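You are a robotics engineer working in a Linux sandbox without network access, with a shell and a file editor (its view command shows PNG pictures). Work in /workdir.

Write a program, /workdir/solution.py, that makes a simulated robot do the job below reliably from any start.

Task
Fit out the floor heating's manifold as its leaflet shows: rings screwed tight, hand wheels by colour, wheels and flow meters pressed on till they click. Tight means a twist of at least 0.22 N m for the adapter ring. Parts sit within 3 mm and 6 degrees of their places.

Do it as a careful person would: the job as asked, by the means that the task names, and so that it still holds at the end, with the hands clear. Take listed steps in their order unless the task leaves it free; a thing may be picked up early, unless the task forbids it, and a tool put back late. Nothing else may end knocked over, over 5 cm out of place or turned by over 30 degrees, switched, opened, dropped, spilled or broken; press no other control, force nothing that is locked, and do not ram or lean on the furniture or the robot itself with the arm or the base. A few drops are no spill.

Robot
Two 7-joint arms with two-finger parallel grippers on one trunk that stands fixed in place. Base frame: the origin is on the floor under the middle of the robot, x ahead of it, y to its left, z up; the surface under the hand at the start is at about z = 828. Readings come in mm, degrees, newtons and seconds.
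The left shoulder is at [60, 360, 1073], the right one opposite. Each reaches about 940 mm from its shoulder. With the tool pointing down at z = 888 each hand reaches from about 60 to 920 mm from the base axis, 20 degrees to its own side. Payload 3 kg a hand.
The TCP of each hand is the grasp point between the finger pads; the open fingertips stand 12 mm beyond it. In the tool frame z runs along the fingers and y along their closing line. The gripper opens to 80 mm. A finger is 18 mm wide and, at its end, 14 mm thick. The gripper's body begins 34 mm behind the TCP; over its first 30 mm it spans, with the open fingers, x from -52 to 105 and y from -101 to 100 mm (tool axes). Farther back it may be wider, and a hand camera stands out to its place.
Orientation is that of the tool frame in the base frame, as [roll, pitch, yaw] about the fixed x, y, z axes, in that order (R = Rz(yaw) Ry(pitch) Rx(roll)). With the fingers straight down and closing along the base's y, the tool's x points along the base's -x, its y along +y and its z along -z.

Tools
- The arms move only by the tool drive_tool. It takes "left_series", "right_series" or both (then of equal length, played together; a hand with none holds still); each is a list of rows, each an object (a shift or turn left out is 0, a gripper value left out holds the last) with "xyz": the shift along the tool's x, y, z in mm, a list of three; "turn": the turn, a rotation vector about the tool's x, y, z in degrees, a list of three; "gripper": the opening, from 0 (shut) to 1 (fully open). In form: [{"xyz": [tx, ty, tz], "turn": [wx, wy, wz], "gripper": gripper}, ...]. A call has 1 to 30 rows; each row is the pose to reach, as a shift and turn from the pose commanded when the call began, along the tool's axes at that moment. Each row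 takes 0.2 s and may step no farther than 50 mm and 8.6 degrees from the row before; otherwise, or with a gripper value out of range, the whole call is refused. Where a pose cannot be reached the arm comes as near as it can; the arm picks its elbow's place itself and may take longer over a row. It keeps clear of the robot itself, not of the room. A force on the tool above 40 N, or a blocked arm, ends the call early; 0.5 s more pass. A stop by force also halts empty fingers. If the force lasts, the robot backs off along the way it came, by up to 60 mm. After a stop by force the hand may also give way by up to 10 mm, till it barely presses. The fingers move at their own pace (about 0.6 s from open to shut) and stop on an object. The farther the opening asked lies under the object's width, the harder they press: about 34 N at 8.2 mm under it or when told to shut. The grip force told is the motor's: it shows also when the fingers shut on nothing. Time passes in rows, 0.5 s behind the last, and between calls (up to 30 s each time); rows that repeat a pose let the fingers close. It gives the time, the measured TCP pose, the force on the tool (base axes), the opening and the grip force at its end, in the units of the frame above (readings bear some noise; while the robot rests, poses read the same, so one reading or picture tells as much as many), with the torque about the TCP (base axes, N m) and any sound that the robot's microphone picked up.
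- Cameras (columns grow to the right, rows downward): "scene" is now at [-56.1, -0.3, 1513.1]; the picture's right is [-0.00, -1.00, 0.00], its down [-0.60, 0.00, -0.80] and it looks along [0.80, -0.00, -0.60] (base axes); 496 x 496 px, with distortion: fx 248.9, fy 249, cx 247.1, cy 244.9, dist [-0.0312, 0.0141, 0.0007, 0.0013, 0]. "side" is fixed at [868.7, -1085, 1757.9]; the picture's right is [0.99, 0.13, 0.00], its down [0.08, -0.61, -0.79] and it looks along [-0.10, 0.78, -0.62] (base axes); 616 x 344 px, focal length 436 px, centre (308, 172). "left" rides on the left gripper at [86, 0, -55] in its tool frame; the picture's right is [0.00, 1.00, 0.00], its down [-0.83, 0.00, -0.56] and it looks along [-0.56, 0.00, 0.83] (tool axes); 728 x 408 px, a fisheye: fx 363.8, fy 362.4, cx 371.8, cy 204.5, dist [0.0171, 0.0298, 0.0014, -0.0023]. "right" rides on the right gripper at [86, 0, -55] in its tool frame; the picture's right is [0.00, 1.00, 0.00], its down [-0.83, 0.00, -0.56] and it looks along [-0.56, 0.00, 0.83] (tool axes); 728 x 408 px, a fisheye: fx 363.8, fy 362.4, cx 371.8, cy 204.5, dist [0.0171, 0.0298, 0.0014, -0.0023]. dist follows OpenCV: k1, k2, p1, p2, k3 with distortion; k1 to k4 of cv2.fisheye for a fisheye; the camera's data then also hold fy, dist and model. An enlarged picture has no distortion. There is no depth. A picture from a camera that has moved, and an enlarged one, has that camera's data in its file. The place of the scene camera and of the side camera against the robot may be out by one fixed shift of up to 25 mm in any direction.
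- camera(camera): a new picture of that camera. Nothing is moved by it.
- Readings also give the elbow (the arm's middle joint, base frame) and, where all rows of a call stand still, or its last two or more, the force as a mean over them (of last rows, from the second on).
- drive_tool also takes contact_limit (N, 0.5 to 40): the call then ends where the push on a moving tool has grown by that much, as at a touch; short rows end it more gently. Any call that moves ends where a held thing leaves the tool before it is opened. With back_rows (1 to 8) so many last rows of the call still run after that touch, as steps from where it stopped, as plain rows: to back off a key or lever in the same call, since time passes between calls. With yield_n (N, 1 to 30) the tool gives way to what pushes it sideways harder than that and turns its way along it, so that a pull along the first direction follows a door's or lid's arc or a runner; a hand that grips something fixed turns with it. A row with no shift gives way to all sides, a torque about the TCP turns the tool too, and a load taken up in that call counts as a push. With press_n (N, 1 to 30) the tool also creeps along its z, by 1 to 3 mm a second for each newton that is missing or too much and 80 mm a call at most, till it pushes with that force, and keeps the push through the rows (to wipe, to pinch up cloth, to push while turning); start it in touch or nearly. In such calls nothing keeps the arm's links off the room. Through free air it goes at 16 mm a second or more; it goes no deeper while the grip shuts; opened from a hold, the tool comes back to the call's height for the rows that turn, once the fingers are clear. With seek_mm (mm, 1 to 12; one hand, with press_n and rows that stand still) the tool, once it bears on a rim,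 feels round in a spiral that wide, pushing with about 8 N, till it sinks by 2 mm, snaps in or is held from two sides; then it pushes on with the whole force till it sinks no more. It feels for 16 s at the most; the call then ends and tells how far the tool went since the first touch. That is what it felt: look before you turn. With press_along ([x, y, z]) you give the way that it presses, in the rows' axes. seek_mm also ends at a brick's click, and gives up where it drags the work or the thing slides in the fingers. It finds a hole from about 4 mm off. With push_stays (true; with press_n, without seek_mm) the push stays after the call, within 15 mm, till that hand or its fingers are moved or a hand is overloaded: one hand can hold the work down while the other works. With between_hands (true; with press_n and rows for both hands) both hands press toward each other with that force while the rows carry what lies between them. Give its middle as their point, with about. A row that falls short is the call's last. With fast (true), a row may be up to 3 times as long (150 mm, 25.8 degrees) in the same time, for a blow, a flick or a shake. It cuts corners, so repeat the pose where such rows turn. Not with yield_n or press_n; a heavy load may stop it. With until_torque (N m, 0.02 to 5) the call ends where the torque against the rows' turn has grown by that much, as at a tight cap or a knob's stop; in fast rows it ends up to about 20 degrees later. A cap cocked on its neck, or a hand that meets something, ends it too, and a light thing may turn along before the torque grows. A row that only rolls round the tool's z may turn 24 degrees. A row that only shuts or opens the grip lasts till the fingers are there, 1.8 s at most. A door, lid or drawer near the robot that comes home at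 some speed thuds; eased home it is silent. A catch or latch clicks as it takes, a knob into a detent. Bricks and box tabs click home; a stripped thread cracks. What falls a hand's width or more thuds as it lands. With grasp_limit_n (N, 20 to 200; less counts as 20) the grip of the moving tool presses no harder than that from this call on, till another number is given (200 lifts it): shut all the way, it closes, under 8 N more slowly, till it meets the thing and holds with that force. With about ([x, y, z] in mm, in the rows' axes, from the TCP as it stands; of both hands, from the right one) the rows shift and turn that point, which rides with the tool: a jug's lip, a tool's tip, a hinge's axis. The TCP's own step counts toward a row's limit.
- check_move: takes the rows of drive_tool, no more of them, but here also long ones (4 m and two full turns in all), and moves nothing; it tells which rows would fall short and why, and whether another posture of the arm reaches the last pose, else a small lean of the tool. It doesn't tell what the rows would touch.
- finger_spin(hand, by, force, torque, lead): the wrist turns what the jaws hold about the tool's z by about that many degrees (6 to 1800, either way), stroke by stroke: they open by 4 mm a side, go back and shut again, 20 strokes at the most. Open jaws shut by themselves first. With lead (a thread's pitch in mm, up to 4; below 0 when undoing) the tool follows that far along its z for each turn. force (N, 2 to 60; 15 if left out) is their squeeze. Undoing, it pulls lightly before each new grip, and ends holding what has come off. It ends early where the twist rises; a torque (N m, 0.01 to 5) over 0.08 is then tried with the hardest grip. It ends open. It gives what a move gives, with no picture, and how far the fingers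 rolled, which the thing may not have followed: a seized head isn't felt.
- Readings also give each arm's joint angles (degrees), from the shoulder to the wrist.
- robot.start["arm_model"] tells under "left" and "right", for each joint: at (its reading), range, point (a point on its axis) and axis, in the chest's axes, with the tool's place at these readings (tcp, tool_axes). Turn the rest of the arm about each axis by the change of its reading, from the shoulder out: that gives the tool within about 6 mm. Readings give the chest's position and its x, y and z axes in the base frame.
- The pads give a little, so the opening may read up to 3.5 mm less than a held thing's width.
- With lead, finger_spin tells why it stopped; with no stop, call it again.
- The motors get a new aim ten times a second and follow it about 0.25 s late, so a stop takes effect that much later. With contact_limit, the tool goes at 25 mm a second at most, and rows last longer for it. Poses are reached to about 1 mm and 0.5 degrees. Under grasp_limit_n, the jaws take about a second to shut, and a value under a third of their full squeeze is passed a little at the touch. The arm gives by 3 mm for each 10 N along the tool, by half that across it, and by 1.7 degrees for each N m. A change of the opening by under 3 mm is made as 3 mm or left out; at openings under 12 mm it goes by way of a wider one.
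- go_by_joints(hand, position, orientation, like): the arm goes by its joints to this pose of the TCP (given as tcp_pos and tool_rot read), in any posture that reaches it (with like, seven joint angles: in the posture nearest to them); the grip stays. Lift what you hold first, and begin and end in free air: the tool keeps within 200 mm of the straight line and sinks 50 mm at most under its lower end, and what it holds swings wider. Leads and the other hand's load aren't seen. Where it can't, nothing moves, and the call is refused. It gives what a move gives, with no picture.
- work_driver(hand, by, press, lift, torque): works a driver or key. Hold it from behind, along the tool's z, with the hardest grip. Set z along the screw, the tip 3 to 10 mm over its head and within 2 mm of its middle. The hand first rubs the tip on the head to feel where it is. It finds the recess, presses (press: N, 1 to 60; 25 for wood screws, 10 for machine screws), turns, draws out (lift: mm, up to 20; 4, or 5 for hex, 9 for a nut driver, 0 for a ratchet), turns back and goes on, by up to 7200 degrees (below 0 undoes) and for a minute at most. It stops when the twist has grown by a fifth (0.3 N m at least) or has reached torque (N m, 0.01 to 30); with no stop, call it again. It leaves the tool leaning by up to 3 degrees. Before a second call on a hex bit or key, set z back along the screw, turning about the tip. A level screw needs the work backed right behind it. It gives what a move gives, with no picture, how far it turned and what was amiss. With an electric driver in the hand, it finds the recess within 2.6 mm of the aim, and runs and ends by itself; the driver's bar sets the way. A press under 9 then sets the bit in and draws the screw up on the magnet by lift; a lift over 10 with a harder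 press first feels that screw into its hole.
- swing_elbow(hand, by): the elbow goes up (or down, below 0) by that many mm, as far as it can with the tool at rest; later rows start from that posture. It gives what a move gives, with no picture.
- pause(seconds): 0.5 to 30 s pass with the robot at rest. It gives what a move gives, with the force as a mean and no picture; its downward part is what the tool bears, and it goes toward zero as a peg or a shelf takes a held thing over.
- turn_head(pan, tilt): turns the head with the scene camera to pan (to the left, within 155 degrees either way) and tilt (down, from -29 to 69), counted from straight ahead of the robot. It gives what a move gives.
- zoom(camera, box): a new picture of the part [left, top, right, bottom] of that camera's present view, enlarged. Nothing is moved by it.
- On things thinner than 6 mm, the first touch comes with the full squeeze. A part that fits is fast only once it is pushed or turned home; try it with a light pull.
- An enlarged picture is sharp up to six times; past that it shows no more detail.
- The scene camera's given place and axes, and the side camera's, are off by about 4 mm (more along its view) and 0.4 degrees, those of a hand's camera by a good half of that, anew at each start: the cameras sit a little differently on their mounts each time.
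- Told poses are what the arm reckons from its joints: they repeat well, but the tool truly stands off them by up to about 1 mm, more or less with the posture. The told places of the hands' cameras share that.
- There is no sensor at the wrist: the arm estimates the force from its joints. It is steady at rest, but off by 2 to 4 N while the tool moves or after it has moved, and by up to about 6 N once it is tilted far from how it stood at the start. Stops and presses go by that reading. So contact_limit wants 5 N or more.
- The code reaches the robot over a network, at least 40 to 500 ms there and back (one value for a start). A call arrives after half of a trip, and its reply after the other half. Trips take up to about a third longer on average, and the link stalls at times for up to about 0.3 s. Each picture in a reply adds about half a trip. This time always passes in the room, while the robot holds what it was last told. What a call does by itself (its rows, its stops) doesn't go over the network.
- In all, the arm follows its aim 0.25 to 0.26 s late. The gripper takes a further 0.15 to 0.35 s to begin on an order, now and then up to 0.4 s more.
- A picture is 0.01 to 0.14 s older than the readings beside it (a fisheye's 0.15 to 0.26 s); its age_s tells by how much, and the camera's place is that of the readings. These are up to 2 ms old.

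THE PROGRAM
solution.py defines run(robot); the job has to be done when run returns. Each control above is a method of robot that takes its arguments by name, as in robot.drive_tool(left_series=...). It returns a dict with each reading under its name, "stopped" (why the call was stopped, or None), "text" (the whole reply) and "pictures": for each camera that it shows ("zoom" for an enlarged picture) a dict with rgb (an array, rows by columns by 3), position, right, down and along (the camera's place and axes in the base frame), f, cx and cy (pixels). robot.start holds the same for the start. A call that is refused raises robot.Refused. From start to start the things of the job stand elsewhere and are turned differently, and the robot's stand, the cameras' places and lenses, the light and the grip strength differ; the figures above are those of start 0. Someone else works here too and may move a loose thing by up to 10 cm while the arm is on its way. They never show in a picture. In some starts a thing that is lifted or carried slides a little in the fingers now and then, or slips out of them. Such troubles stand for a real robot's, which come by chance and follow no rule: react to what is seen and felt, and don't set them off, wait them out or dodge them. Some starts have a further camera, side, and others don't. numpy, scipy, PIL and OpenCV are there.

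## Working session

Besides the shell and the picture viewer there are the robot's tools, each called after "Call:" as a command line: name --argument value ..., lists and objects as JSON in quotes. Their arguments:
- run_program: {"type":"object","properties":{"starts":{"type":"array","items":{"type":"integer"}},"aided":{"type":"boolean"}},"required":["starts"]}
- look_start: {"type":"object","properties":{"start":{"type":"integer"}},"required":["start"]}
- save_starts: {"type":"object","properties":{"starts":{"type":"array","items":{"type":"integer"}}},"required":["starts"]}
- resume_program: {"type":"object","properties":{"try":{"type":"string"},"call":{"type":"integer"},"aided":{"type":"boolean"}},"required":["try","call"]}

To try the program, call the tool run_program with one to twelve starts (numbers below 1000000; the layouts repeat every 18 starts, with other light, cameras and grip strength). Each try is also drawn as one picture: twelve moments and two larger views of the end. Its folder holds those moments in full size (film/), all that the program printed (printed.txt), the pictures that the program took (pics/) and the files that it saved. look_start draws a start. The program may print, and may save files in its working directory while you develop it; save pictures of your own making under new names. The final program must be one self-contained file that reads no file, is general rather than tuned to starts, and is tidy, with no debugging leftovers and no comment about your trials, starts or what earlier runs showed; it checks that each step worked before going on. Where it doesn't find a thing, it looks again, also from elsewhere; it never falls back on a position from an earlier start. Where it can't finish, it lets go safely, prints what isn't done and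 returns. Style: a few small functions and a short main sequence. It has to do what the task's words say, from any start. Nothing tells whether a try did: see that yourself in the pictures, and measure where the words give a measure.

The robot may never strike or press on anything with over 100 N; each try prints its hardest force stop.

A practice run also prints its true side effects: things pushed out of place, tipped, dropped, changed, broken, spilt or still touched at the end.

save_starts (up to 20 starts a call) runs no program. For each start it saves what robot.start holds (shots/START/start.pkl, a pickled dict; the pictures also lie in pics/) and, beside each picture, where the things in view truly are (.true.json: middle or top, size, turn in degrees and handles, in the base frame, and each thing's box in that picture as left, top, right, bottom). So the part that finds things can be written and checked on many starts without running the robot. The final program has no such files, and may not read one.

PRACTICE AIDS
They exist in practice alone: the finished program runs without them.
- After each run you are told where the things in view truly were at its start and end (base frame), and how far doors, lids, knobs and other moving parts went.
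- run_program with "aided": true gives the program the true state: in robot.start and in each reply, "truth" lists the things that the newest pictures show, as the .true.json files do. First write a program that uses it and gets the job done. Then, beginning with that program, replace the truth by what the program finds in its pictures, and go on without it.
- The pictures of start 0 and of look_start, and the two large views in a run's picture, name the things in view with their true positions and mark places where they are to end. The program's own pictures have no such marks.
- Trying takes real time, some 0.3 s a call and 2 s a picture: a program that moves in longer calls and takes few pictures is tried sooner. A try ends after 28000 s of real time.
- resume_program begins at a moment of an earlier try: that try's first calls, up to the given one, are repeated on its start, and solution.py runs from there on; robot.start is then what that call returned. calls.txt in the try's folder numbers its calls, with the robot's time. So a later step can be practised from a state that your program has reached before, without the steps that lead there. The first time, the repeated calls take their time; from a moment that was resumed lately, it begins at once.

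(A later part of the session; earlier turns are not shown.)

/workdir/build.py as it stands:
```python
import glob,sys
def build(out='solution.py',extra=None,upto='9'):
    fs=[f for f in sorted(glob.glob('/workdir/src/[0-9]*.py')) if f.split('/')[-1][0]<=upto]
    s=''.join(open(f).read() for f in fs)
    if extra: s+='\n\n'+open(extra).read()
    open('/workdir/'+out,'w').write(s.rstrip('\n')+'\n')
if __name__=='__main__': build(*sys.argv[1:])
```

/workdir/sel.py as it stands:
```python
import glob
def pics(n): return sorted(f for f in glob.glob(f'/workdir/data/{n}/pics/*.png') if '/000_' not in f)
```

```bash
cd /workdir; sed -n '/screw_tight 0/,$p' runs/022_start7/log.txt | cut -c1-210
```

```text
[ 230  332] screw_tight 0
[ 230  332]   choose screw the ring <opt 0.1 at [639.5  78.6 918. ] h-0 lean0 span35+11>
[ 232  334]   view_manifold <[614.5 -20.6 828. ] y10.3 s1.60>
[ 232  334]   choose screw the ring <opt 0.1 at [639.2  78.4 918. ] h-0 lean0 span35+11>
[ 237  342]   feel_to False miss [ 0.1  0.5 -0.6] F[-0.8 -0.7  0.7]
[ 264  441]   * finger_spin [639.7, 78.5, 915.4] [-180.0, 0.0, 178.2] F [0.4, -0.4, 0.9] M [0.0, 0.01, 0.15] w 54.0 g 0.2 the twist at the wrist rose to the torque asked for ['fingers rolled: 87.0', 'strokes: 4
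[ 268  447]   set_jaws 46 w46.4 F[ 0.3 -1.5 -0.3]
[ 269  449] -- done step 11
[ 269  449] screw_tight 1
[ 269  449]   choose screw the ring <opt 0.1 at [650.3  17.4 918. ] h-0 lean0 span35+11>
[ 271  451]   view_manifold <[614.4 -20.5 828. ] y10.3 s1.69>
[ 271  451]   choose screw the ring <opt 0.1 at [650.2  17.5 918. ] h-0 lean0 span35+11>
[ 274  457]   feel_to False miss [-0.3  0.2  0.3] F[-0.2 -1.3  2.7]
[ 301  555]   * finger_spin [650.5, 17.9, 915.4] [-179.9, 0.4, 145.4] F [-0.2, -1.7, 0.7] M [-0.04, 0.0, 0.19] w 54.1 g 0.1 the twist at the wrist rose to the torque asked for ['fingers rolled: 77.0', 'strokes:
[ 305  564]   set_jaws 46 w46.3 F[-0.4 -1.   1.2]
[ 306  566] -- done step 12
[ 306  566] screw_tight 2
[ 306  566]   choose screw the ring <opt 0.1 at [661.3 -43.5 918. ] h-0 lean0 span35+11>
[ 309  573]   view_manifold <[615.2 -23.  828. ] y10.5 s1.66>
[ 309  573]   choose screw the ring <opt 0.1 at [662.2 -45.8 918. ] h-0 lean0 span35+11>
[ 313  580]   feel_to False miss [0.2 0.4 0.6] F[0.8 2.7 1.2]
[ 340  670]   * finger_spin [662.2, -44.8, 915.0] [179.9, -0.4, -133.2] F [1.8, -0.8, -0.9] M [0.3, 0.18, -0.09] w 53.6 g 0.0 the twist at the wrist rose to the torque asked for ['fingers rolled: 32.0', 'stroke
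[ 344  678]   set_jaws 46 w46.6 F[ 0.5 -0.5 -2.7]
[ 345  679] -- done step 13
[ 345  679] screw_tight 3
[ 345  679]   choose screw the ring <opt 0.1 at [ 673.5 -106.8  918. ] h-0 lean0 span35+11>
[ 347  681]   view_manifold <[615.9 -21.2 828. ] y10.6 s1.74>
[ 347  681]   choose screw the ring <opt 0.1 at [ 674.3 -104.8  918. ] h-0 lean0 span35+11>
[ 352  689]   feel_to False miss [-0.4  0.5 -0.5] F[ 1.2  0.3 -0.4]
[ 379  790]   * finger_spin [674.3, -105.6, 915.3] [-179.9, 0.3, 128.3] F [2.4, 0.9, -0.3] M [0.12, 0.16, -0.11] w 53.2 g 0.1 the twist at the wrist rose to the torque asked for ['fingers rolled: 87.0', 'stroke
[ 383  797]   set_jaws 46 w45.8 F[ 0.   2.3 -1.8]
[ 384  799] -- done step 14
[ 384  799] fit red hand wheel 0
[ 386  802]   survey red[ 547. -248.]t0:1.88 yel[ 652. -319.]t0:1.81 gre[ 548. -321.]t0:2.01 blu[ 615. -236.]t0:1.95 flo[ 596. -456.]t0:1.48 flo[ 580. -386.]t0:1.46 flo[ 650. -384.]t0:1.45 flo[ 519. -458.]t97:1
[ 386  802]   pick right <opt 0.0 at [ 546.6 -247.5  861. ] h24 lean0 span41+16>
[ 388  805]     see/seen_again d[ 0.9 -0.5  0. ] turn 0.0 s1.78
[ 392  811]     feel_to False miss [-0.2 -0.5 -0.2] F[1.3 1.2 0. ]
[ 396  814]     see/seen_again d[1.  0.4 0. ] turn 0.0 s1.72
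[ 397  816]     set_jaws 0 w41.8 F[ 0.5 -0.3 -0.9]
[ 398  817]   put_in right 0
[ 398  817]     choose fit the red hand wheel <opt 0.0 at [640.   78.  937.2] h20 lean0 span41+10>
[ 400  820]     view_manifold <[615.8 -22.6 828. ] y10.5 s1.48>
[ 400  820]     see/check_load d[0.3 0.1 0.3] turn 0.7 s1.52
[ 400  820]     choose fit the red hand wheel <opt 0.0 at [639.6  76.4 936.9] h20 lean1 span41+10>
[ 403  824]     see/check_load d[-0.3 -0.1  0.3] turn 0.3 s1.62
[ 404  825]     feel_to True miss [ 0.3  0.5 12.4] F[ 0.4  1.5 -1.5]
[ 405  831]     * drive_tool [640.4, 78.2, 936.4] [-179.5, 0.7, -159.9] F [-0.1, 0.5, 0.9] M [0.14, 0.04, -0.02] w 41.3 g 29.5 stopped in row 2 (right hand): it sank and bears again, or is held from two sides; 
[ 406  832]   * drive_tool [640.4, 78.3, 936.2] [-179.6, 0.9, -159.9] F [-0.9, -0.1, 4.0] M [0.13, 0.02, -0.04] w 41.3 g 30.0  []
[ 407  833]   * drive_tool [640.4, 78.2, 936.1] [-179.6, 0.9, -159.9] F [-2.4, -1.4, 7.2] M [0.15, 0.03, -0.04] w 41.3 g 29.7  []
[ 408  834]   * drive_tool [640.5, 78.2, 935.4] [-179.6, 1.0, -159.9] F [-3.2, -2.2, 11.7] M [0.06, 0.09, -0.01] w 41.3 g 30.0  []
[ 409  835]   * drive_tool [640.6, 78.0, 933.9] [-179.6, 1.1, -159.7] F [-3.7, -3.3, 13.2] M [0.17, 0.03, 0.1] w 41.3 g 29.4  ['heard: snap']
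[ 410  836]   * drive_tool [640.6, 78.0, 933.9] [-179.6, 0.8, -159.8] F [0.2, -1.9, -6.4] M [0.27, -0.07, 0.08] w 41.0 g 28.8  []
[ 410  836]   press_home [640.6  78.  933.9] F[ 0.2 -1.9 -6.4]
[ 412  839]   set_jaws 57 w57.1 F[ 0.   0.5 -0.7]
[ 415  842]   view_manifold <[616.  -22.1 828. ] y10.6 s1.70>
[ 415  842]   see/confirm d[-0.6 -0.1  0. ] turn 0.0 s1.74
[ 415  842] -- done step 15
[ 415  842] fit yellow hand wheel 1
[ 417  846]   survey yel[ 652. -319.]t0:1.77 gre[ 549. -321.]t0:1.98 blu[ 616. -236.]t0:1.87 flo[ 596. -456.]t0:1.48 flo[ 580. -385.]t0:1.47 flo[ 650. -384.]t0:1.44 flo[ 522. -458.]t97:1.32
[ 417  846]   pick right <opt 0.6 at [ 652.4 -318.8  862.6] h-24 lean12 span41+16>
[ 419  849]     see/seen_again d[ 0.7 -0.5  0. ] turn 0.0 s1.69
[ 421  854]     feel_to False miss [-0.5 -0.1 -0.4] F[1.7 1.3 2.2]
[ 425  857]     see/seen_again d[1.  0.3 0. ] turn 0.0 s1.38
[ 426  859]     set_jaws 0 w41.0 F[ 1.4  2.5 -0.3]
[ 427  860]   put_in right 1
[ 427  860]     choose fit the yellow hand wheel <opt 0.2 at [651.6  16.1 938.8] h50 lean12 span41+10>
[ 429  863]     view_manifold <[615.5 -22.9 828. ] y10.3 s1.49>
[ 429  863]     see/check_load d[-1.4 -1.4  0.6] turn 1.6 s1.49
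[ 429  863]     choose fit the yellow hand wheel <opt 0.3 at [652.4  16.5 938.7] h50 lean14 span41+10>
[ 434  869]     see/check_load d[-0.2 -0.2 -1.3] turn 4.4 s1.52
[ 434  869]     TROUBLE the yellow hand wheel has slid in the fingers
[ 435  870] fit yellow hand wheel 1
[ 435  870]   put_in right 1
[ 435  870]     choose fit the yellow hand wheel <opt 0.4 at [654.   14.1 939.8] h-20 lean9 span41+10>
[ 437  874]     view_manifold <[615.9 -22.9 828. ] y10.5 s1.30>
[ 437  874]     see/check_load d[ 0.4 -0.1 -0.3] turn 0.3 s1.40
[ 437  874]     choose fit the yellow hand wheel <opt 0.4 at [653.9  14.4 940.1] h-20 lean9 span41+10>
[ 442  879]     see/check_load d[-0.2  0.1  0.8] turn 0.4 s1.36
[ 443  881]     feel_to True miss [-0.2  0.5  6.6] F[2.8 3.1 0. ]
[ 444  882]   * drive_tool [653.6, 14.8, 939.6] [179.8, 9.2, 160.1] F [2.8, 4.2, 3.1] M [-0.09, 0.25, -0.14] w 40.9 g 33.3  []
[ 445  883]   * drive_tool [653.7, 14.8, 939.5] [179.8, 9.2, 160.1] F [2.1, 3.5, 7.9] M [-0.13, 0.34, -0.14] w 40.9 g 33.4  []
[ 446  884]   * drive_tool [653.9, 14.9, 939.5] [179.8, 9.2, 160.1] F [1.3, 3.0, 11.3] M [-0.14, 0.36, -0.13] w 40.9 g 33.4  []
[ 447  884]   * drive_tool [654.1, 15.2, 939.3] [179.7, 9.2, 160.1] F [-0.2, 2.1, 16.2] M [-0.19, 0.4, -0.14] w 40.9 g 33.4  []
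[ 448  885]   * drive_tool [654.2, 15.4, 939.3] [179.8, 9.3, 160.1] F [-2.3, 0.4, 19.7] M [-0.22, 0.41, -0.08] w 41.0 g 33.5  []
[ 449  886]   * drive_tool [654.5, 15.2, 939.1] [179.9, 9.6, 160.2] F [-3.5, -0.7, 24.2] M [-0.2, 0.4, -0.09] w 41.0 g 33.4  []
[ 450  887]   * drive_tool [653.7, 14.9, 938.0] [179.9, 9.7, 160.2] F [-4.4, -1.6, 26.9] M [-0.23, 0.37, -0.06] w 41.0 g 33.3  ['heard: snap']
[ 451  889]   * drive_tool [653.7, 14.9, 938.0] [180.0, 9.6, 160.2] F [4.1, 5.7, -2.7] M [-0.01, -0.04, -0.08] w 40.9 g 33.2  []
[ 451  889]   press_home [653.7  14.9 938. ] F[ 4.1  5.7 -2.7]
[ 453  891]   set_jaws 57 w57.0 F[2.2 2.  0.4]
[ 456  895]   view_manifold <[615.8 -22.9 828. ] y10.4 s1.76>
[ 456  895]   see/confirm d[-0.5  0.1  0. ] turn 0.0 s1.69
[ 456  895] -- done step 16
[ 456  895] fit green hand wheel 2
[ 458  899]   survey gre[ 548. -321.]t0:2.04 blu[ 615. -236.]t0:1.87 flo[ 580. -386.]t0:1.48 flo[ 596. -456.]t0:1.46 flo[ 650. -384.]t0:1.44 flo[ 522. -458.]t97:1.37
[ 458  899]   pick right <opt 0.4 at [ 548.4 -321.2  862.6] h-0 lean12 span41+16>
[ 460  901]     see/seen_again d[0.9 0.1 0. ] turn 0.0 s1.85
[ 464  908]     feel_to False miss [ 0.1 -0.5  0.5] F[0.4 0.9 1.7]
[ 467  910]     see/seen_again d[ 0.7 -0.2  0. ] turn 0.0 s1.62
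[ 468  912]     set_jaws 0 w41.0 F[-0.3  0.7  0.6]
[ 469  913]   put_in right 2
[ 469  913]     choose fit the green hand wheel <opt 0.2 at [662.7 -45.9 938.8] h50 lean12 span41+10>
[ 471  916]     view_manifold <[616.1 -22.9 828. ] y10.3 s1.34>
[ 471  916]     see/check_load d[-0.5 -0.5  1.1] turn 0.6 s1.46
[ 471  916]     choose fit the green hand wheel <opt 0.3 at [663.4 -45.3 937.9] h50 lean13 span41+10>
[ 475  920]     see/check_load d[-0.4 -0.4  0.2] turn 0.0 s1.56
[ 476  922]     feel_to True miss [-0.   0.2  6.7] F[0.2 1.1 0.4]
[ 477  923]   * drive_tool [663.3, -45.3, 937.6] [179.8, 12.7, -130.2] F [0.1, 2.3, 3.1] M [0.14, 0.1, -0.1] w 41.0 g 32.2  []
[ 478  924]   * drive_tool [663.4, -45.1, 937.4] [180.0, 12.7, -129.7] F [-1.5, 1.9, 7.8] M [0.07, 0.12, -0.14] w 41.0 g 32.2  []
[ 479  925]   * drive_tool [663.4, -45.0, 937.4] [-179.9, 12.8, -129.8] F [-2.3, 1.6, 10.6] M [0.05, 0.15, -0.16] w 41.0 g 32.1  []
[ 480  926]   * drive_tool [663.5, -44.9, 937.2] [-179.9, 12.9, -129.8] F [-3.9, 0.8, 15.8] M [0.05, 0.2, -0.14] w 41.0 g 32.2  []
[ 481  926]   * drive_tool [663.7, -44.7, 937.2] [-179.8, 13.0, -129.8] F [-5.0, 0.3, 19.0] M [0.07, 0.21, -0.15] w 41.0 g 32.1  []
[ 482  927]   * drive_tool [663.9, -44.4, 937.0] [-179.8, 13.1, -129.8] F [-6.3, -0.6, 22.4] M [0.08, 0.23, -0.13] w 41.0 g 32.7  []
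[ 483  928]   * drive_tool [663.2, -44.4, 936.0] [-179.8, 13.3, -129.7] F [-8.9, -2.0, 26.0] M [0.15, 0.23, -0.12] w 41.0 g 32.6  ['heard: snap']
[ 484  930]   * drive_tool [663.2, -44.4, 936.0] [-179.9, 12.9, -129.7] F [-0.3, 2.9, -5.8] M [0.23, -0.13, -0.11] w 41.0 g 32.8  []
[ 484  930]   press_home [663.2 -44.4 936. ] F[-0.3  2.9 -5.8]
[ 486  932]   set_jaws 57 w57.1 F[ 1.1  0.8 -1. ]
[ 489  937]   view_manifold <[615.7 -22.7 828. ] y10.5 s1.83>
[ 489  937]   see/confirm d[-0.5  0.1  0. ] turn 0.0 s1.84
[ 489  937] -- done step 17
[ 489  937] fit blue hand wheel 3
[ 491  940]   survey blu[ 615. -236.]t0:1.88 flo[ 580. -385.]t0:1.49 flo[ 596. -456.]t0:1.47 flo[ 650. -384.]t0:1.45 flo[ 522. -458.]t97:1.31
[ 491  940]   pick right <opt 0.6 at [ 615.3 -236.3  862.6] h48 lean12 span41+16>
[ 493  944]     see/seen_again d[0.9 0.4 0. ] turn 0.0 s1.87
[ 497  950]     feel_to False miss [-0.  -0.   0.3] F[ 1.5 -0.3  1. ]
[ 499  951]     see/seen_again d[0.4 0.2 0. ] turn 0.0 s1.64
[ 500  953]     set_jaws 0 w42.0 F[ 1.8 -0.3 -0.1]
[ 501  954]   put_in right 3
[ 501  954]     choose fit the blue hand wheel <opt 0.3 at [ 673.9 -106.5  938.8] h50 lean12 span41+10>
[ 503  956]     view_manifold <[615.7 -22.9 828. ] y10.4 s1.20>
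[ 503  956]     see/check_load d[-0.8 -0.8 -0.7] turn 1.0 s1.69
[ 503  956]     choose fit the blue hand wheel <opt 0.3 at [ 674.4 -106.1  939.7] h50 lean13 span41+10>
[ 508  962]     see/check_load d[-0.1 -0.1  0.5] turn 0.0 s1.66
[ 509  964]     feel_to True miss [0.  0.4 6.4] F[1.1 0.5 0.3]
[ 510  965]   * drive_tool [674.4, -105.7, 939.1] [-179.8, 12.8, -129.9] F [0.5, 0.2, 3.8] M [0.14, 0.11, -0.07] w 42.0 g 32.5  []
[ 511  966]   * drive_tool [674.5, -105.6, 939.0] [-179.8, 12.9, -129.9] F [-1.0, -0.4, 8.9] M [0.1, 0.18, -0.07] w 42.0 g 31.9  []
[ 512  966]   * drive_tool [674.7, -105.5, 938.9] [179.9, 12.8, -130.0] F [-1.6, -1.2, 11.5] M [0.11, 0.1, -0.07] w 42.0 g 32.2  []
[ 513  967]   * drive_tool [674.7, -105.5, 938.8] [179.9, 13.0, -130.0] F [-3.0, -0.3, 16.4] M [0.15, 0.16, -0.08] w 42.0 g 32.2  []
[ 514  968]   * drive_tool [674.1, -105.8, 937.6] [179.9, 13.1, -129.9] F [-5.6, -1.0, 18.8] M [0.19, 0.22, 0.02] w 42.0 g 32.5  ['heard: snap']
[ 515  970]   * drive_tool [674.0, -105.8, 937.6] [179.9, 12.5, -129.9] F [-1.1, -0.2, -2.7] M [0.14, -0.01, 0.02] w 42.0 g 32.4  []
[ 515  970]   press_home [ 674.  -105.8  937.6] F[-1.1 -0.2 -2.7]
[ 517  972]   set_jaws 57 w57.0 F[1.7 0.5 0.2]
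[ 520  976]   view_manifold <[615.7 -22.8 828. ] y10.5 s1.86>
[ 520  976]   see/confirm d[-0.4  0.1  0. ] turn 0.0 s1.88
[ 520  976] -- done step 18
[ 520  976] -- done step 19
[ 520  976] fit flow meter 0
[ 522  980]   survey flo[ 580. -386.]t0:1.50 flo[ 650. -384.]t0:1.49 flo[ 596. -456.]t0:1.48 flo[ 522. -458.]t97:1.33
[ 522  980]   pick right <opt 0.9 at [ 649.9 -384.2  874. ] h-0 lean0 span16+16>
[ 524  984]     see/seen_again d[-0.4  0.1  0. ] turn 0.0 s1.51
[ 528  991]     feel_to False miss [-0.  -0.6 -0.4] F[ 0.3  1.7 -1.2]
[ 532  994]     see/seen_again d[ 1.8 -0.1  0. ] turn 0.0 s1.59
[ 533  996]     set_jaws 0 w16.0 F[ 1.1  0.  -1.8]
[ 534  997]   put_in right 0
[ 534  997]     choose fit the flow meter <opt 0.0 at [563.2  62.1 920. ] h30 lean0 span16+10>
[ 536 1000]     view_manifold <[616.1 -22.8 828. ] y10.4 s1.74>
[ 536 1000]     see/check_load d[0.1 0.1 1. ] turn 0.6 s0.92
[ 536 1000]     choose fit the flow meter <opt 0.0 at [563.4  62.  919. ] h30 lean1 span16+10>
[ 541 1006]     see/check_load d[ 0.2  0.1 -0.1] turn 0.4 s1.04
[ 542 1008]     feel_to True miss [0.6 0.4 8.6] F[-0.1  1.   1.3]
[ 543 1009]   * drive_tool [564.1, 62.5, 920.5] [179.8, 0.4, -149.8] F [-0.5, 0.5, 4.3] M [0.06, -0.12, 0.0] w 16.0 g 34.2  []
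[ 544 1010]   * drive_tool [564.1, 62.7, 920.4] [179.9, 0.5, -149.9] F [0.0, -0.3, 9.2] M [0.03, -0.1, 0.02] w 16.0 g 34.5  []
[ 545 1011]   * drive_tool [564.1, 63.0, 920.4] [179.9, 0.6, -149.9] F [-0.7, -1.0, 12.7] M [0.02, -0.08, 0.0] w 16.0 g 34.6  []
[ 546 1012]   * drive_tool [564.2, 63.0, 920.3] [179.8, 0.7, -149.8] F [-2.2, -1.2, 17.8] M [0.01, -0.04, 0.0] w 16.0 g 34.8  []
[ 547 1012]   * drive_tool [564.3, 63.1, 920.2] [179.9, 0.6, -149.9] F [-4.1, -4.0, 22.4] M [-0.08, 0.02, 0.0] w 16.0 g 34.5  []
[ 548 1013]   * drive_tool [563.9, 62.9, 919.5] [179.9, 0.7, -149.8] F [-5.2, -3.5, 24.0] M [-0.07, 0.03, 0.04] w 16.0 g 34.1  ['heard: snap']
[ 549 1015]   * drive_tool [564.0, 62.9, 919.5] [179.9, 0.6, -149.9] F [1.4, 2.2, -5.2] M [0.15, -0.25, 0.02] w 16.0 g 34.3  []
[ 549 1015]   press_home [564.   62.9 919.5] F[ 1.4  2.2 -5.2]
[ 551 1018]   set_jaws 32 w32.0 F[0.1 0.3 0.2]
[ 554 1022]   view_manifold <[616.3 -23.1 828. ] y10.5 s1.73>
[ 554 1022]   see/confirm d[0.1 0.1 0. ] turn 0.0 s1.89
[ 554 1022] -- done step 20
[ 554 1022] fit flow meter 1
[ 556 1026]   survey flo[ 580. -385.]t0:1.49 flo[ 596. -456.]t0:1.44 flo[ 522. -458.]t97:1.35
[ 556 1026]   pick right <opt 0.9 at [ 580.1 -385.3  874. ] h-0 lean0 span16+16>
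[ 558 1030]     see/seen_again d[ 0.1 -0.2  0. ] turn 0.0 s1.48
[ 562 1036]     feel_to False miss [-0.1 -0.   0.5] F[ 1.3 -0.4  0.7]
[ 566 1039]     see/seen_again d[ 1.3 -0.1  0. ] turn 0.0 s1.55
[ 567 1041]     set_jaws 0 w16.0 F[ 1.5  0.8 -1.1]
[ 568 1042]   put_in right 1
[ 568 1042]     choose fit the flow meter <opt 0.0 at [575.    0.8 920. ] h20 lean0 span16+10>
[ 570 1046]     view_manifold <[616.1 -23.  828. ] y10.5 s1.69>
[ 570 1046]     see/check_load d[0.8 0.3 0.9] turn 0.6 s1.08
[ 570 1046]     choose fit the flow meter <opt 0.0 at [573.9   0.6 919.1] h20 lean1 span16+10>
[ 573 1049]     see/check_load d[-0.3 -0.1 -0. ] turn 0.0 s1.01
[ 574 1051]     feel_to True miss [0.7 0.7 8.6] F[0.6 2.2 0. ]
[ 575 1052]   * drive_tool [574.4, 1.3, 920.5] [179.8, 0.7, -159.8] F [-0.2, 2.6, 5.6] M [0.13, 0.02, -0.04] w 16.0 g 33.9  []
[ 576 1053]   * drive_tool [574.5, 1.2, 920.5] [179.8, 0.7, -159.8] F [0.9, 2.3, 8.2] M [0.12, -0.03, -0.05] w 16.0 g 33.3  []
[ 577 1054]   * drive_tool [574.6, 1.3, 920.4] [179.8, 0.8, -159.8] F [0.2, 1.3, 12.1] M [0.12, 0.02, -0.04] w 16.0 g 32.9  []
[ 578 1054]   * drive_tool [574.9, 1.4, 920.3] [179.7, 0.9, -159.8] F [-1.1, 0.4, 17.3] M [0.11, 0.04, -0.05] w 16.0 g 33.3  []
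[ 579 1055]   * drive_tool [575.1, 1.6, 920.2] [179.7, 0.8, -159.8] F [-2.7, -0.3, 21.3] M [0.08, 0.12, -0.05] w 16.0 g 33.4  []
[ 580 1056]   * drive_tool [575.3, 2.0, 919.0] [179.8, 0.8, -159.8] F [-3.8, -0.8, 24.2] M [-0.03, 0.13, -0.04] w 16.0 g 33.4  ['heard: snap']
[ 581 1058]   * drive_tool [575.3, 2.0, 919.0] [179.8, 0.8, -159.8] F [5.4, 5.8, -5.7] M [0.19, -0.2, -0.03] w 16.0 g 33.1  []
[ 581 1058]   press_home [575.3   2.  919. ] F[ 5.4  5.8 -5.7]
[ 583 1060]   set_jaws 32 w32.0 F[ 0.5  1.2 -0.8]
[ 586 1064]   view_manifold <[615.9 -23.  828. ] y10.6 s1.76>
[ 586 1064]   see/confirm d[0.  0.1 0. ] turn 0.0 s1.87
[ 586 1064] -- done step 21
[ 586 1064] fit flow meter 2
[ 588 1068]   survey flo[ 596. -457.]t0:1.45 flo[ 522. -458.]t97:1.33
[ 588 1068]   pick right <opt 0.9 at [ 595.7 -456.7  874. ] h-0 lean0 span16+16>
[ 590 1072]     see/seen_again d[0.6 0.3 0. ] turn 0.0 s1.54
[ 594 1078]     feel_to False miss [ 0.2  0.  -0.2] F[1.1 1.9 0.8]
[ 596 1079]     see/seen_again d[ 1.7 -0.2  0. ] turn 0.0 s1.40
[ 597 1081]     set_jaws 0 w15.8 F[0.9 1.9 1.2]
[ 598 1082]   put_in right 2
[ 598 1082]     choose fit the flow meter <opt 0.0 at [586.  -60.1 920. ] h20 lean0 span16+10>
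[ 600 1086]     view_manifold <[616.  -22.7 828. ] y10.5 s1.65>
[ 600 1086]     see/check_load d[0.9 0.3 0.8] turn 0.4 s1.16
[ 600 1086]     choose fit the flow meter <opt 0.0 at [585.1 -60.1 919.2] h20 lean0 span16+10>
[ 605 1091]     see/check_load d[-0.1 -0.  -0. ] turn 0.9 s1.00
[ 606 1094]     * drive_tool [586.1, -59.1, 919.1] [179.9, 0.2, -159.9] F [1.0, 3.4, -1.0] M [-0.16, -0.3, -0.04] w 15.8 g 34.4 the force on the tool changed by as much as was asked; the commanded pose now lies
[ 606 1094]     feel_to True miss [1.  1.  6.9] F[ 1.   3.4 -1. ]
[ 607 1094]   * drive_tool [586.1, -59.1, 919.1] [179.9, 0.2, -159.9] F [2.0, 4.8, -2.3] M [-0.05, -0.39, -0.04] w 15.8 g 33.9  []
[ 607 1094]   press_home [586.1 -59.1 919.1] F[ 2.   4.8 -2.3]
[ 609 1097]   set_jaws 32 w31.9 F[-1.5  1.   0.7]
[ 612 1101]   view_manifold <[615.8 -23.  828. ] y10.4 s1.82>
[ 612 1101]   see/confirm d[-0.1  0.2  0. ] turn 0.0 s1.90
[ 612 1101] -- done step 22
[ 612 1101] fit flow meter 3
[ 614 1104]   survey flo[ 522. -458.]t97:1.34
[ 614 1104]   pick right <opt 19.2 at [ 523.5 -412.9  850.6] h88 lean52 span16+8>
[ 617 1111]     see/seen_again d[-0.   0.1  0. ] turn 0.2 s1.41
[ 621 1117]     feel_to True miss [0.4 0.1 4.4] F[-0.9  1.9  4.4]
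[ 621 1117]     TROUBLE something is in the way of the right fingers
[ 622 1118] fit flow meter 3
[ 625 1124]   survey flo[ 522. -458.]t97:1.36
[ 625 1124]   pick right <opt 24.2 at [ 523.4 -412.8  850.6] h88 lean52 span16+8>
[ 628 1131]     see/seen_again d[0.3 0.  0. ] turn 0.3 s1.40
[ 632 1137]     feel_to True miss [ 0.1 -0.5  4.5] F[0.7 1.9 4.4]
[ 632 1137]     TROUBLE something is in the way of the right fingers
[ 633 1139] fit flow meter 3
[ 636 1145]   survey flo[ 522. -458.]t97:1.34
[ 636 1145]   pick right <opt 13.2 at [ 525.  -412.5  850. ] h86 lean12 span16+14>
[ 638 1150]     see/seen_again d[-0.1  1.   0. ] turn 0.3 s1.33
[ 642 1157]     feel_to False miss [ 0.5 -0.3 -0.3] F[-0.8 -0.1  1.5]
[ 644 1158]     see/seen_again d[-0.2  0.4  0. ] turn 0.8 s1.29
[ 645 1160]     set_jaws 0 w14.6 F[-0.7  0.2 -0.4]
[ 646 1161]   lay_down right
[ 648 1165]     see/check_load d[ 1.1  0.  -1.5] turn 1.2 s1.03
[ 648 1165]     choose lay the flow meter down <opt 5.1 at [ 587.2 -305.3  851.9] h155 lean1 span16+10>
[ 652 1176]     feel_to True miss [-0.6  0.6  0.5] F[0.6 1.3 0.5]
[ 654 1178]     set_jaws 30 w29.6 F[ 0.8  1.1 -0.6]
[ 658 1186]   survey flo[ 624. -332.]t97:1.13
[ 658 1186]   pick right <opt 8.0 at [ 584.4 -310.4  848.1] h151 lean52 span16+16>
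[ 661 1194]     see/seen_again d[ 0.5 -0.1  0. ] turn 0.3 s1.12
[ 665 1201]     feel_to False miss [-0.3 -0.1 -0.7] F[1.  1.5 3.7]
[ 669 1204]     see/seen_again d[0.2 0.2 0. ] turn 0.0 s1.41
[ 670 1206]     set_jaws 0 w15.0 F[1.2 2.4 3. ]
[ 671 1207]   put_in right 3
[ 671 1207]     choose fit the flow meter <opt 2.4 at [ 592.6 -124.7  922.8] h40 lean45 span16+10>
[ 674 1214]     view_manifold <[615.7 -23.  828. ] y10.5 s1.40>
[ 674 1214]     see/check_load d[ 1.9  1.6 -1.1] turn 0.0 s1.14
[ 674 1214]     choose fit the flow meter <opt 2.4 at [ 590.7 -126.4  921.9] h40 lean45 span16+10>
[ 679 1220]     see/check_load d[0.5 0.4 0.4] turn 0.8 s1.32
[ 680 1222]     feel_to True miss [ 1.  -0.5 21.7] F[-0.1  1.2 -0.5]
[ 681 1227]     * drive_tool [592.4, -123.7, 921.4] [179.7, 46.0, -140.1] F [0.6, 2.7, 0.6] M [0.02, -0.22, -0.18] w 15.0 g 29.0 stopped in row 2 (right hand): it sank and bears again, or is held from two sides
[ 682 1228]   * drive_tool [592.4, -123.7, 921.4] [179.7, 45.9, -140.1] F [0.2, 2.4, -2.7] M [0.03, -0.19, -0.18] w 15.0 g 28.6  []
[ 682 1228]   press_home [ 592.4 -123.7  921.4] F[ 0.2  2.4 -2.7]
[ 684 1230]   set_jaws 32 w32.0 F[ 0.3  2.4 -0.1]
[ 687 1236]   view_manifold <[615.6 -22.9 828. ] y10.4 s1.79>
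[ 687 1236]   see/confirm d[0.1 0.2 0. ] turn 0.0 s1.73
[ 687 1236] -- done step 23
```

View /workdir/runs/022_start7/film.png

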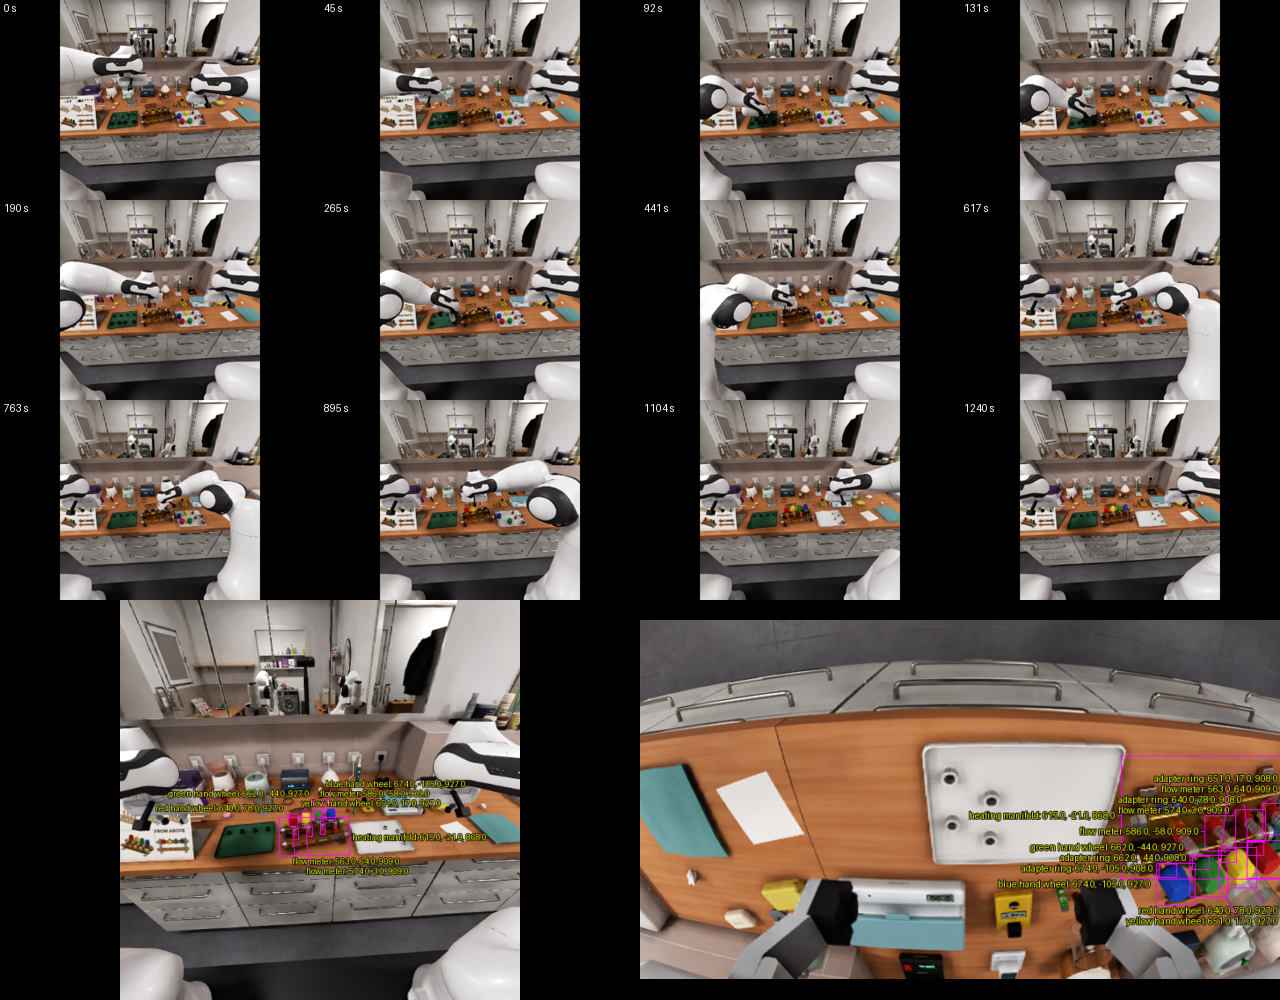

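```bash
cd /workdir && grep -E "^\[ (606|681) " runs/022_start7/log.txt | cut -c130-; sed -n '1,/fit adapter ring 3/p' runs/022_start2/log.txt | cut -c1-230 | grep -v "choose fit\|set_jaws"
```

```text
he force on the tool changed by as much as was asked; the commanded pose now lies on the row's line, as far along as the tool got ['heard: snap']

stopped in row 2 (right hand): it sank and bears again, or is held from two sides; the commanded pose is now the measured one ['the right tool went since the first touch: [1.5, 3.3, -15.0]', 'heard: snap']
[   4    8] search <[782.  -84.1 828. ] y-2.6 s1.86>
[   7   17] view_manifold <[784.8 -82.3 828. ] y-2.3 s1.88>
[  11   25] calibrate [ 1.1 -1.3  0.7 -0.2  0.  -0. ] edge inf
[  13   29] search <[ 765.9 -394.9  828. ] y-0.9 s1.91>
[  16   37] view_manifold <[783.6 -84.2 828. ] y-2.7 s1.94>
[  20   44] calibrate [ 3.1 -2.3 -0.5  0.4 -0.2  0.4] edge 26
[  22   48] search <[769.1 246.9 828. ] y1.2 s1.93>
[  24   50] -- done step 1
[  24   50] slide_manifold 740.99
[  24   50]   choose move the manifold <opt 0.0 at [784.5 -80.4 868. ] h-2 lean0 span80+0>
[  27   57]   view_manifold <[782.3 -81.3 828. ] y-2.3 s2.01>
[  27   57]   choose move the manifold <opt 0.0 at [784.1 -81.4 868. ] h-2 lean0 span80+0>
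[  32   66]   feel_to False miss [-0.3  0.2 -0.3] F[0.  1.1 1.6]
[  36   73]   * drive_tool [734.4, -81.5, 872.1] [179.8, 0.8, 177.6] F [15.3, -0.6, 3.9] M [-0.05, 0.15, 0.04] w 79.9 g 0.1  []
[  37   74]   * drive_tool [741.0, -79.4, 867.3] [179.9, 0.2, 177.9] F [-0.7, -0.6, 1.2] M [0.12, -0.04, 0.15] w 79.9 g 0.0  []
[  40   78]   view_manifold <[744.  -80.1 828. ] y-2.4 s2.02>
[  40   78] -- done step 2
[  40   78] fit valve insert 3
[  43   85]   survey val[775. 208.]t0:1.67 val[790. 139.]t0:1.50 val[781. 328.]t0:1.47 val[853. 158.]t0:1.26 ada[695. 346.]t0:2.07 ada[725. 150.]t0:2.04 ada[702. 227.]t0:2.01 ada[769. 278.]t0:2.00
[  43   85]   pick left <opt 4.7 at [790.1 138.5 871. ] h-12 lean36 span15+16>
[  45   90]     see/seen_again d[-1.4 -0.1  0. ] turn 0.0 s1.23
[  49   96]     feel_to False miss [-0.1  0.1  0.1] F[-0.8  0.5  0.2]
[  51   98]     see/seen_again d[ 3.3 -0.9  0. ] turn 0.0 s0.44
[  51   98]     TROUBLE the valve insert is no longer where it was
[  52   99] fit valve insert 3
[  54  103]   survey val[790. 138.]t0:1.55 val[775. 207.]t0:1.52 val[781. 328.]t0:1.46 val[853. 158.]t0:1.38 ada[695. 346.]t0:2.05 ada[702. 227.]t0:2.03 ada[725. 150.]t0:2.00 ada[769. 277.]t0:2.00
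[  54  103]   pick left <opt 4.7 at [775.  207.4 871. ] h-12 lean36 span15+16>
[  56  107]     see/seen_again d[-0.6  0.9  0. ] turn 0.0 s1.35
[  60  114]     feel_to False miss [ 0.2 -0.5 -0.1] F[-1.8  2.4 -1. ]
[  63  116]     see/seen_again d[-6.5  3.8  0. ] turn 0.0 s0.48
[  63  116]     TROUBLE the valve insert is no longer where it was
[  64  118] fit valve insert 3
[  66  121]   survey val[775. 208.]t0:1.54 val[790. 138.]t0:1.52 val[780. 328.]t0:1.36 val[853. 158.]t0:1.35 ada[725. 150.]t0:2.03 ada[769. 278.]t0:2.01 ada[695. 346.]t0:2.01 ada[702. 227.]t0:1.98
[  66  121]   pick left <opt 4.7 at [775.  207.8 871. ] h12 lean36 span15+16>
[  68  126]     see/seen_again d[-0.1  0.6  0. ] turn 0.0 s1.20
[  72  133]     feel_to False miss [ 0.1 -0.5 -0.4] F[-0.6  2.2 -0.4]
[  76  137]     see/seen_again d[-6.5 -4.3  0. ] turn 0.0 s0.31
[  76  137]     TROUBLE the valve insert is no longer where it was
[  77  138] fit valve insert 3
[  79  142]   survey val[781. 328.]t0:1.51 val[789. 139.]t0:1.49 val[775. 208.]t0:1.47 val[852. 159.]t0:1.26 ada[695. 346.]t0:2.05 ada[702. 227.]t0:2.01 ada[724. 150.]t0:2.01 ada[769. 278.]t0:2.01
[  79  142]   pick left <opt 4.7 at [774.9 207.6 871. ] h-36 lean36 span15+16>
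[  81  147]     see/seen_again d[-0.7  0.3  0. ] turn 0.0 s1.30
[  85  154]     feel_to False miss [-0.1 -0.8 -0.1] F[-2.5  0.7 -0.7]
[  87  155]     see/seen_again d[-4.2  4.3  0. ] turn 0.0 s0.49
[  87  155]     TROUBLE the valve insert is no longer where it was
[  88  156] fit valve insert 3
[  90  160]   survey val[790. 138.]t0:1.53 val[775. 208.]t0:1.52 val[781. 328.]t0:1.46 val[854. 158.]t0:1.35 ada[702. 227.]t0:2.03 ada[725. 150.]t0:2.02 ada[695. 346.]t0:2.01 ada[769. 278.]t0:1.96
[  90  160]   pick left <opt 4.7 at [853.8 158.1 871. ] h24 lean36 span15+16>
[  92  165]     see/seen_again d[-1.9 -0.2  0. ] turn 0.0 s1.20
[  96  172]     feel_to False miss [ 0.1 -0.3  0.4] F[-0.4  1.5 -3.7]
[ 100  175]     see/seen_again d[ 3.3 -5.4  0. ] turn 0.0 s0.33
[ 100  175]     TROUBLE the valve insert is no longer where it was
[ 101  177] fit valve insert 3
[ 103  180]   survey val[775. 208.]t0:1.70 val[780. 328.]t0:1.60 val[789. 138.]t0:1.55 val[853. 158.]t0:1.32 ada[695. 346.]t0:2.03 ada[702. 227.]t0:2.02 ada[769. 278.]t0:2.01 ada[725. 150.]t0:2.01
[ 103  180]   pick left <opt 4.8 at [775.1 207.5 871. ] h36 lean36 span15+16>
[ 105  186]     see/seen_again d[-0.9 -0.4  0. ] turn 0.0 s1.27
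[ 109  192]     feel_to False miss [-0.1 -0.4 -0.1] F[-1.8  0.5 -0.7]
[ 113  196]     see/seen_again d[-0.4 -0.1  0. ] turn 0.0 s0.62
[ 115  199]   put_in left 3
[ 117  203]     view_manifold <[743.9 -78.7 828. ] y-2.0 s1.62>
[ 117  203]     see/check_load d[ 1.3 -1.1 -1.8] turn 2.5 s0.97
[ 122  209]     see/check_load d[ 0.8 -0.7  0.3] turn 0.5 s0.90
[ 123  212]     feel_to True miss [-0.8 -0.7  9.5] F[-0.8  0.3 -2.2]
[ 128  219]   view_manifold <[743.9 -79.1 828. ] y-2.3 s1.91>
[ 128  219]   see/confirm d[-1.4  1.   0. ] turn 0.0 s1.30
[ 128  219] -- done step 3
[ 128  219] fit valve insert 2
[ 130  223]   survey val[781. 328.]t0:1.58 val[790. 138.]t0:1.56 val[853. 158.]t0:1.43 ada[702. 227.]t0:2.05 ada[695. 346.]t0:2.05 ada[725. 150.]t0:2.04 ada[769. 278.]t0:1.97
[ 130  223]   pick left <opt 2.6 at [853.  158.3 870.6] h-0 lean24 span15+16>
[ 132  227]     see/seen_again d[-0.4 -0.2  0. ] turn 0.0 s1.21
[ 136  234]     feel_to False miss [-0.2 -0.4 -0.8] F[ 0.8  2.3 -1. ]
[ 138  235]     see/seen_again d[-2.3  0.2  0. ] turn 0.0 s0.52
[ 138  235]     TROUBLE the valve insert is no longer where it was
[ 139  237] fit valve insert 2
[ 141  240]   survey val[789. 138.]t0:1.52 val[780. 327.]t0:1.50 val[853. 159.]t0:1.32 ada[695. 346.]t0:2.03 ada[768. 277.]t0:2.02 ada[724. 150.]t0:2.02 ada[702. 227.]t0:1.98
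[ 141  240]   pick left <opt 2.6 at [852.6 158.6 870.6] h-24 lean24 span15+16>
[ 143  244]     see/seen_again d[-0.5 -0.1  0. ] turn 0.0 s1.20
[ 145  249]     feel_to False miss [ 0.3 -0.2  0.3] F[-1.3  0.  -0.9]
[ 147  250]     see/seen_again d[-1.1  1.   0. ] turn 0.0 s0.71
[ 149  253]   put_in left 2
[ 151  256]     view_manifold <[743.6 -79.1 828. ] y-2.2 s1.77>
[ 151  256]     see/check_load d[ 1.  -0.4 -1.4] turn 0.1 s0.79
[ 156  262]     see/check_load d[ 0.5 -0.2 -0.1] turn 0.7 s0.38
[ 157  265]     feel_to True miss [ 0.5 -0.8  5.9] F[ 0.7  1.9 -1. ]
[ 162  271]   view_manifold <[743.7 -79.  828. ] y-2.3 s1.83>
[ 162  271]   see/confirm d[-1.   0.6  0. ] turn 0.0 s1.14
[ 162  271] -- done step 4
[ 162  271] fit valve insert 1
[ 164  275]   survey val[780. 328.]t0:1.57 val[790. 138.]t0:1.42 ada[724. 150.]t0:2.06 ada[769. 277.]t0:2.05 ada[702. 227.]t0:2.03 ada[695. 346.]t0:2.03
[ 164  275]   pick left <opt 1.2 at [789.6 138.  869.6] h-12 lean12 span15+16>
[ 166  279]     see/seen_again d[-0.6  0.1  0. ] turn 0.0 s1.53
[ 170  286]     feel_to False miss [-0.5 -0.3 -0.2] F[ 1.2  3.1 -0.6]
[ 174  289]     see/seen_again d[-0.6  0.3  0. ] turn 0.0 s1.02
[ 176  292]   put_in left 1
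[ 178  295]     view_manifold <[743.8 -78.3 828. ] y-2.0 s1.72>
[ 178  295]     see/check_load d[-0.   0.  -1.6] turn 0.3 s0.26
[ 182  300]     see/check_load d[ 2.  -1.1 -0.3] turn 1.7 s0.53
[ 182  300]     TROUBLE the valve insert has slid in the fingers
[ 183  301] fit valve insert 1
[ 183  301]   put_in left 1
[ 185  303]     view_manifold <[744.1 -79.2 828. ] y-2.1 s1.74>
[ 185  303]     see/check_load d[ 0.2 -0.1 -0.1] turn 0.0 s0.34
[ 190  309]     see/check_load d[ 0.8 -0.4 -0.5] turn 0.1 s0.52
[ 191  311]     feel_to True miss [-0.   0.3 24.8] F[-1.6  0.1 -0.5]
[ 192  317]     * drive_tool [787.5, -50.0, 925.5] [-179.6, 10.5, 150.1] F [-0.4, 2.0, 1.5] M [-0.11, 0.16, -0.01] w 14.1 g 23.8 stopped in row 2 (left hand): it sank and bears again, or is held from two sides; the commanded pose 
[ 197  324]   view_manifold <[743.5 -79.1 828. ] y-2.2 s1.73>
[ 197  324]   see/confirm d[-1.1  0.3  0. ] turn 0.0 s1.16
[ 197  324] -- done step 5
[ 197  324] fit valve insert 0
[ 199  327]   survey val[781. 328.]t0:1.50 ada[695. 346.]t0:2.05 ada[725. 150.]t0:2.03 ada[702. 227.]t0:2.03 ada[769. 278.]t0:2.02
[ 199  327]   pick left <opt 1.6 at [780.6 327.9 869.6] h72 lean12 span15+16>
[ 201  332]     see/seen_again d[-0.2 -0.6  0. ] turn 0.0 s1.46
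[ 204  338]     feel_to False miss [ 0.6 -0.6  0.6] F[ 0.5  0.4 -2.1]
[ 208  341]     see/seen_again d[2.1 6.5 0. ] turn 0.0 s0.33
[ 208  341]     TROUBLE the valve insert is no longer where it was
[ 209  343] fit valve insert 0
[ 213  350]   survey ada[769. 277.]t0:2.07 ada[725. 150.]t0:2.06 ada[695. 346.]t0:2.02 ada[702. 227.]t0:2.02 val[702. 296.]t79:0.96
[ 213  350]   pick left <opt 4.7 at [721.  302.2 849.1] h-68 lean12 span41+14>
[ 215  356]     see/seen_again d[-0.9  1.3  0. ] turn 2.5 s1.18
[ 219  362]     feel_to False miss [-0.2 -0.2  0.4] F[ 0.9  1.9 -2.6]
[ 221  363]     see/seen_again d[ 0.7 -0.8  0. ] turn 1.6 s1.17
[ 223  367]   lay_down left
[ 225  370]     see/check_load d[ 0.5 -0.   1.3] turn 0.4 s0.40
[ 225  370]     choose lay the valve insert down <opt 1.2 at [766.7 186.4 847.8] h47 lean0 span41+10>
[ 228  377]     feel_to True miss [-0.1 -0.3  2.2] F[-0.1  0.8  0. ]
[ 237  390]   survey ada[725. 150.]t0:2.04 ada[695. 346.]t0:2.04 ada[702. 227.]t0:2.01 ada[769. 278.]t0:2.00 val[698.  74.]t108:1.21
[ 237  390]   TROUBLE no valve insert can be taken hold of
[ 237  390] fit valve insert 0
[ 239  394]   survey val[783. 176.]t79:1.00 ada[702. 227.]t0:2.05 ada[695. 346.]t0:2.04 ada[724. 150.]t0:2.04 ada[769. 278.]t0:2.03
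[ 239  394]   pick left <opt 6.1 at [758.4 203.8 853. ] h131 lean34 span15+16>
[ 242  401]     see/seen_again d[-1.  -0.8  0. ] turn 4.5 s0.96
[ 245  407]     feel_to False miss [-0.   0.5  0.9] F[-1.5  0.7 -1.4]
[ 248  409]     see/seen_again d[1.7 0.1 0. ] turn 0.6 s1.06
[ 250  413]   put_in left 0
[ 253  420]     view_manifold <[744.2 -79.  828. ] y-2.1 s1.62>
[ 253  420]     see/check_load d[-0.8  0.3 -2. ] turn 0.4 s1.04
[ 257  425]     see/check_load d[-0.1  0.   0.2] turn 0.1 s0.43
[ 258  428]     feel_to True miss [ 0.9 -0.4  6.2] F[-0.7  3.2  0.6]
[ 263  435]   view_manifold <[744.3 -79.4 828. ] y-2.2 s1.75>
[ 263  435]   see/confirm d[-0.5  0.5  0. ] turn 0.0 s1.26
[ 263  435] -- done step 6
[ 263  435] fit adapter ring 3
```

```bash
cd /workdir && ls runs/022_start2/pics | head -40 | tr '\n' ' '; cat mont.py; sed -n 1,60p viz.py
```

```text
000_left.json 000_left.png 000_right.json 000_right.png 000_scene.json 000_scene.png 000_side.json 000_side.png 005_left.json 005_left.png 009_right.json 009_right.png 012_right.json 012_right.png 014_right.json 014_right.png 017_right.json 017_right.png 021_left.json 021_left.png 024_left.json 024_left.png 026_left.json 026_left.png 029_left.json 029_left.png 031_left.json 031_left.png 035_right.json 035_right.png 051_right.json 051_right.png 055_left.json 055_left.png 058_left.json 058_left.png 065_left.json 065_left.png 069_left.json 069_left.png import sys,glob
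from PIL import Image, ImageDraw
def mont(fs,out,cols=3,w=500):
    ims=[Image.open(f).convert('RGB') for f in fs]
    ims=[im.resize((w,int(im.height*w/im.width)),Image.LANCZOS) for im in ims]
    rows=[ims[i:i+cols] for i in range(0,len(ims),cols)]
    W=Image.new('RGB',(cols*w,sum(max(i.height for i in r) for r in rows)));y=0;k=0
    for r in rows:
        for j,im in enumerate(r):
            ImageDraw.Draw(im).text((3,3),fs[k].split('/')[-1][:-4],fill=(255,255,0));k+=1
            W.paste(im,(j*w,y))
        y+=max(i.height for i in r)
    W.save(out)
if __name__=='__main__':
    mont(sys.argv[3:],'pics/z.png',int(sys.argv[1]),int(sys.argv[2]))
import build; build.build('S.py')
from S import *
from dev import load
from sel import pics
import json,time
from PIL import Image
def truth(n): return json.load(open(f'/workdir/data/{n}/truth.json'))
def overlay(view,things,centre=None,half=60,size=300,gain=True,txt=''):
    im=view.rgb.copy()
    if centre is None: u0,v0,k=0,0,size/728; W,H=size,int(408*k)
    else:
        u,v=view.pixels(np.array(centre,float)); r=half*view.picture['f']/np.linalg.norm(centre-view.eye); k=size/(2*r); u0,v0=u-r,v-r; W=H=size
    im=cv2.warpAffine(im,np.array([[k,0,-k*u0],[0,k,-k*v0]]),(W,H),flags=cv2.INTER_CUBIC)
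    im=(np.clip(im,0,1)**(.7 if gain else 1)*255).astype(np.uint8)
    for t in things:
        P=outline(t,view.eye)[:,:3] if isinstance(t,Part) else t
        for a,b in (view.pixels(P)-[u0,v0])*k:
            if 0<=a<W and 0<=b<H: cv2.circle(im,(int(a*16),int(b*16)),12,(0,255,255),-1,cv2.LINE_AA,4)
    for i,l in enumerate(txt.split('\n')): cv2.putText(im,l,(3,12+12*i),0,.4,(255,255,0))
    return im
def sheet(ims,cols,out='/workdir/pics/z.png'):
    h,w=max(i.shape[0] for i in ims),max(i.shape[1] for i in ims)
    W=np.zeros((h*((len(ims)+cols-1)//cols),w*cols,3),np.uint8)
    for k,i in enumerate(ims): W[k//cols*h:k//cols*h+i.shape[0],k%cols*w:k%cols*w+i.shape[1]]=i
    Image.fromarray(W).save(out)
np.set_printoptions(precision=2,suppress=True,linewidth=170)
import pickle
FIX=pickle.load(open('/workdir/fix.pkl','rb'))
def cview(n,k):
    f=pics(n)[k]; return View(load(f),FIX[n,'L' if 'left' in f else 'R'][:6])
```

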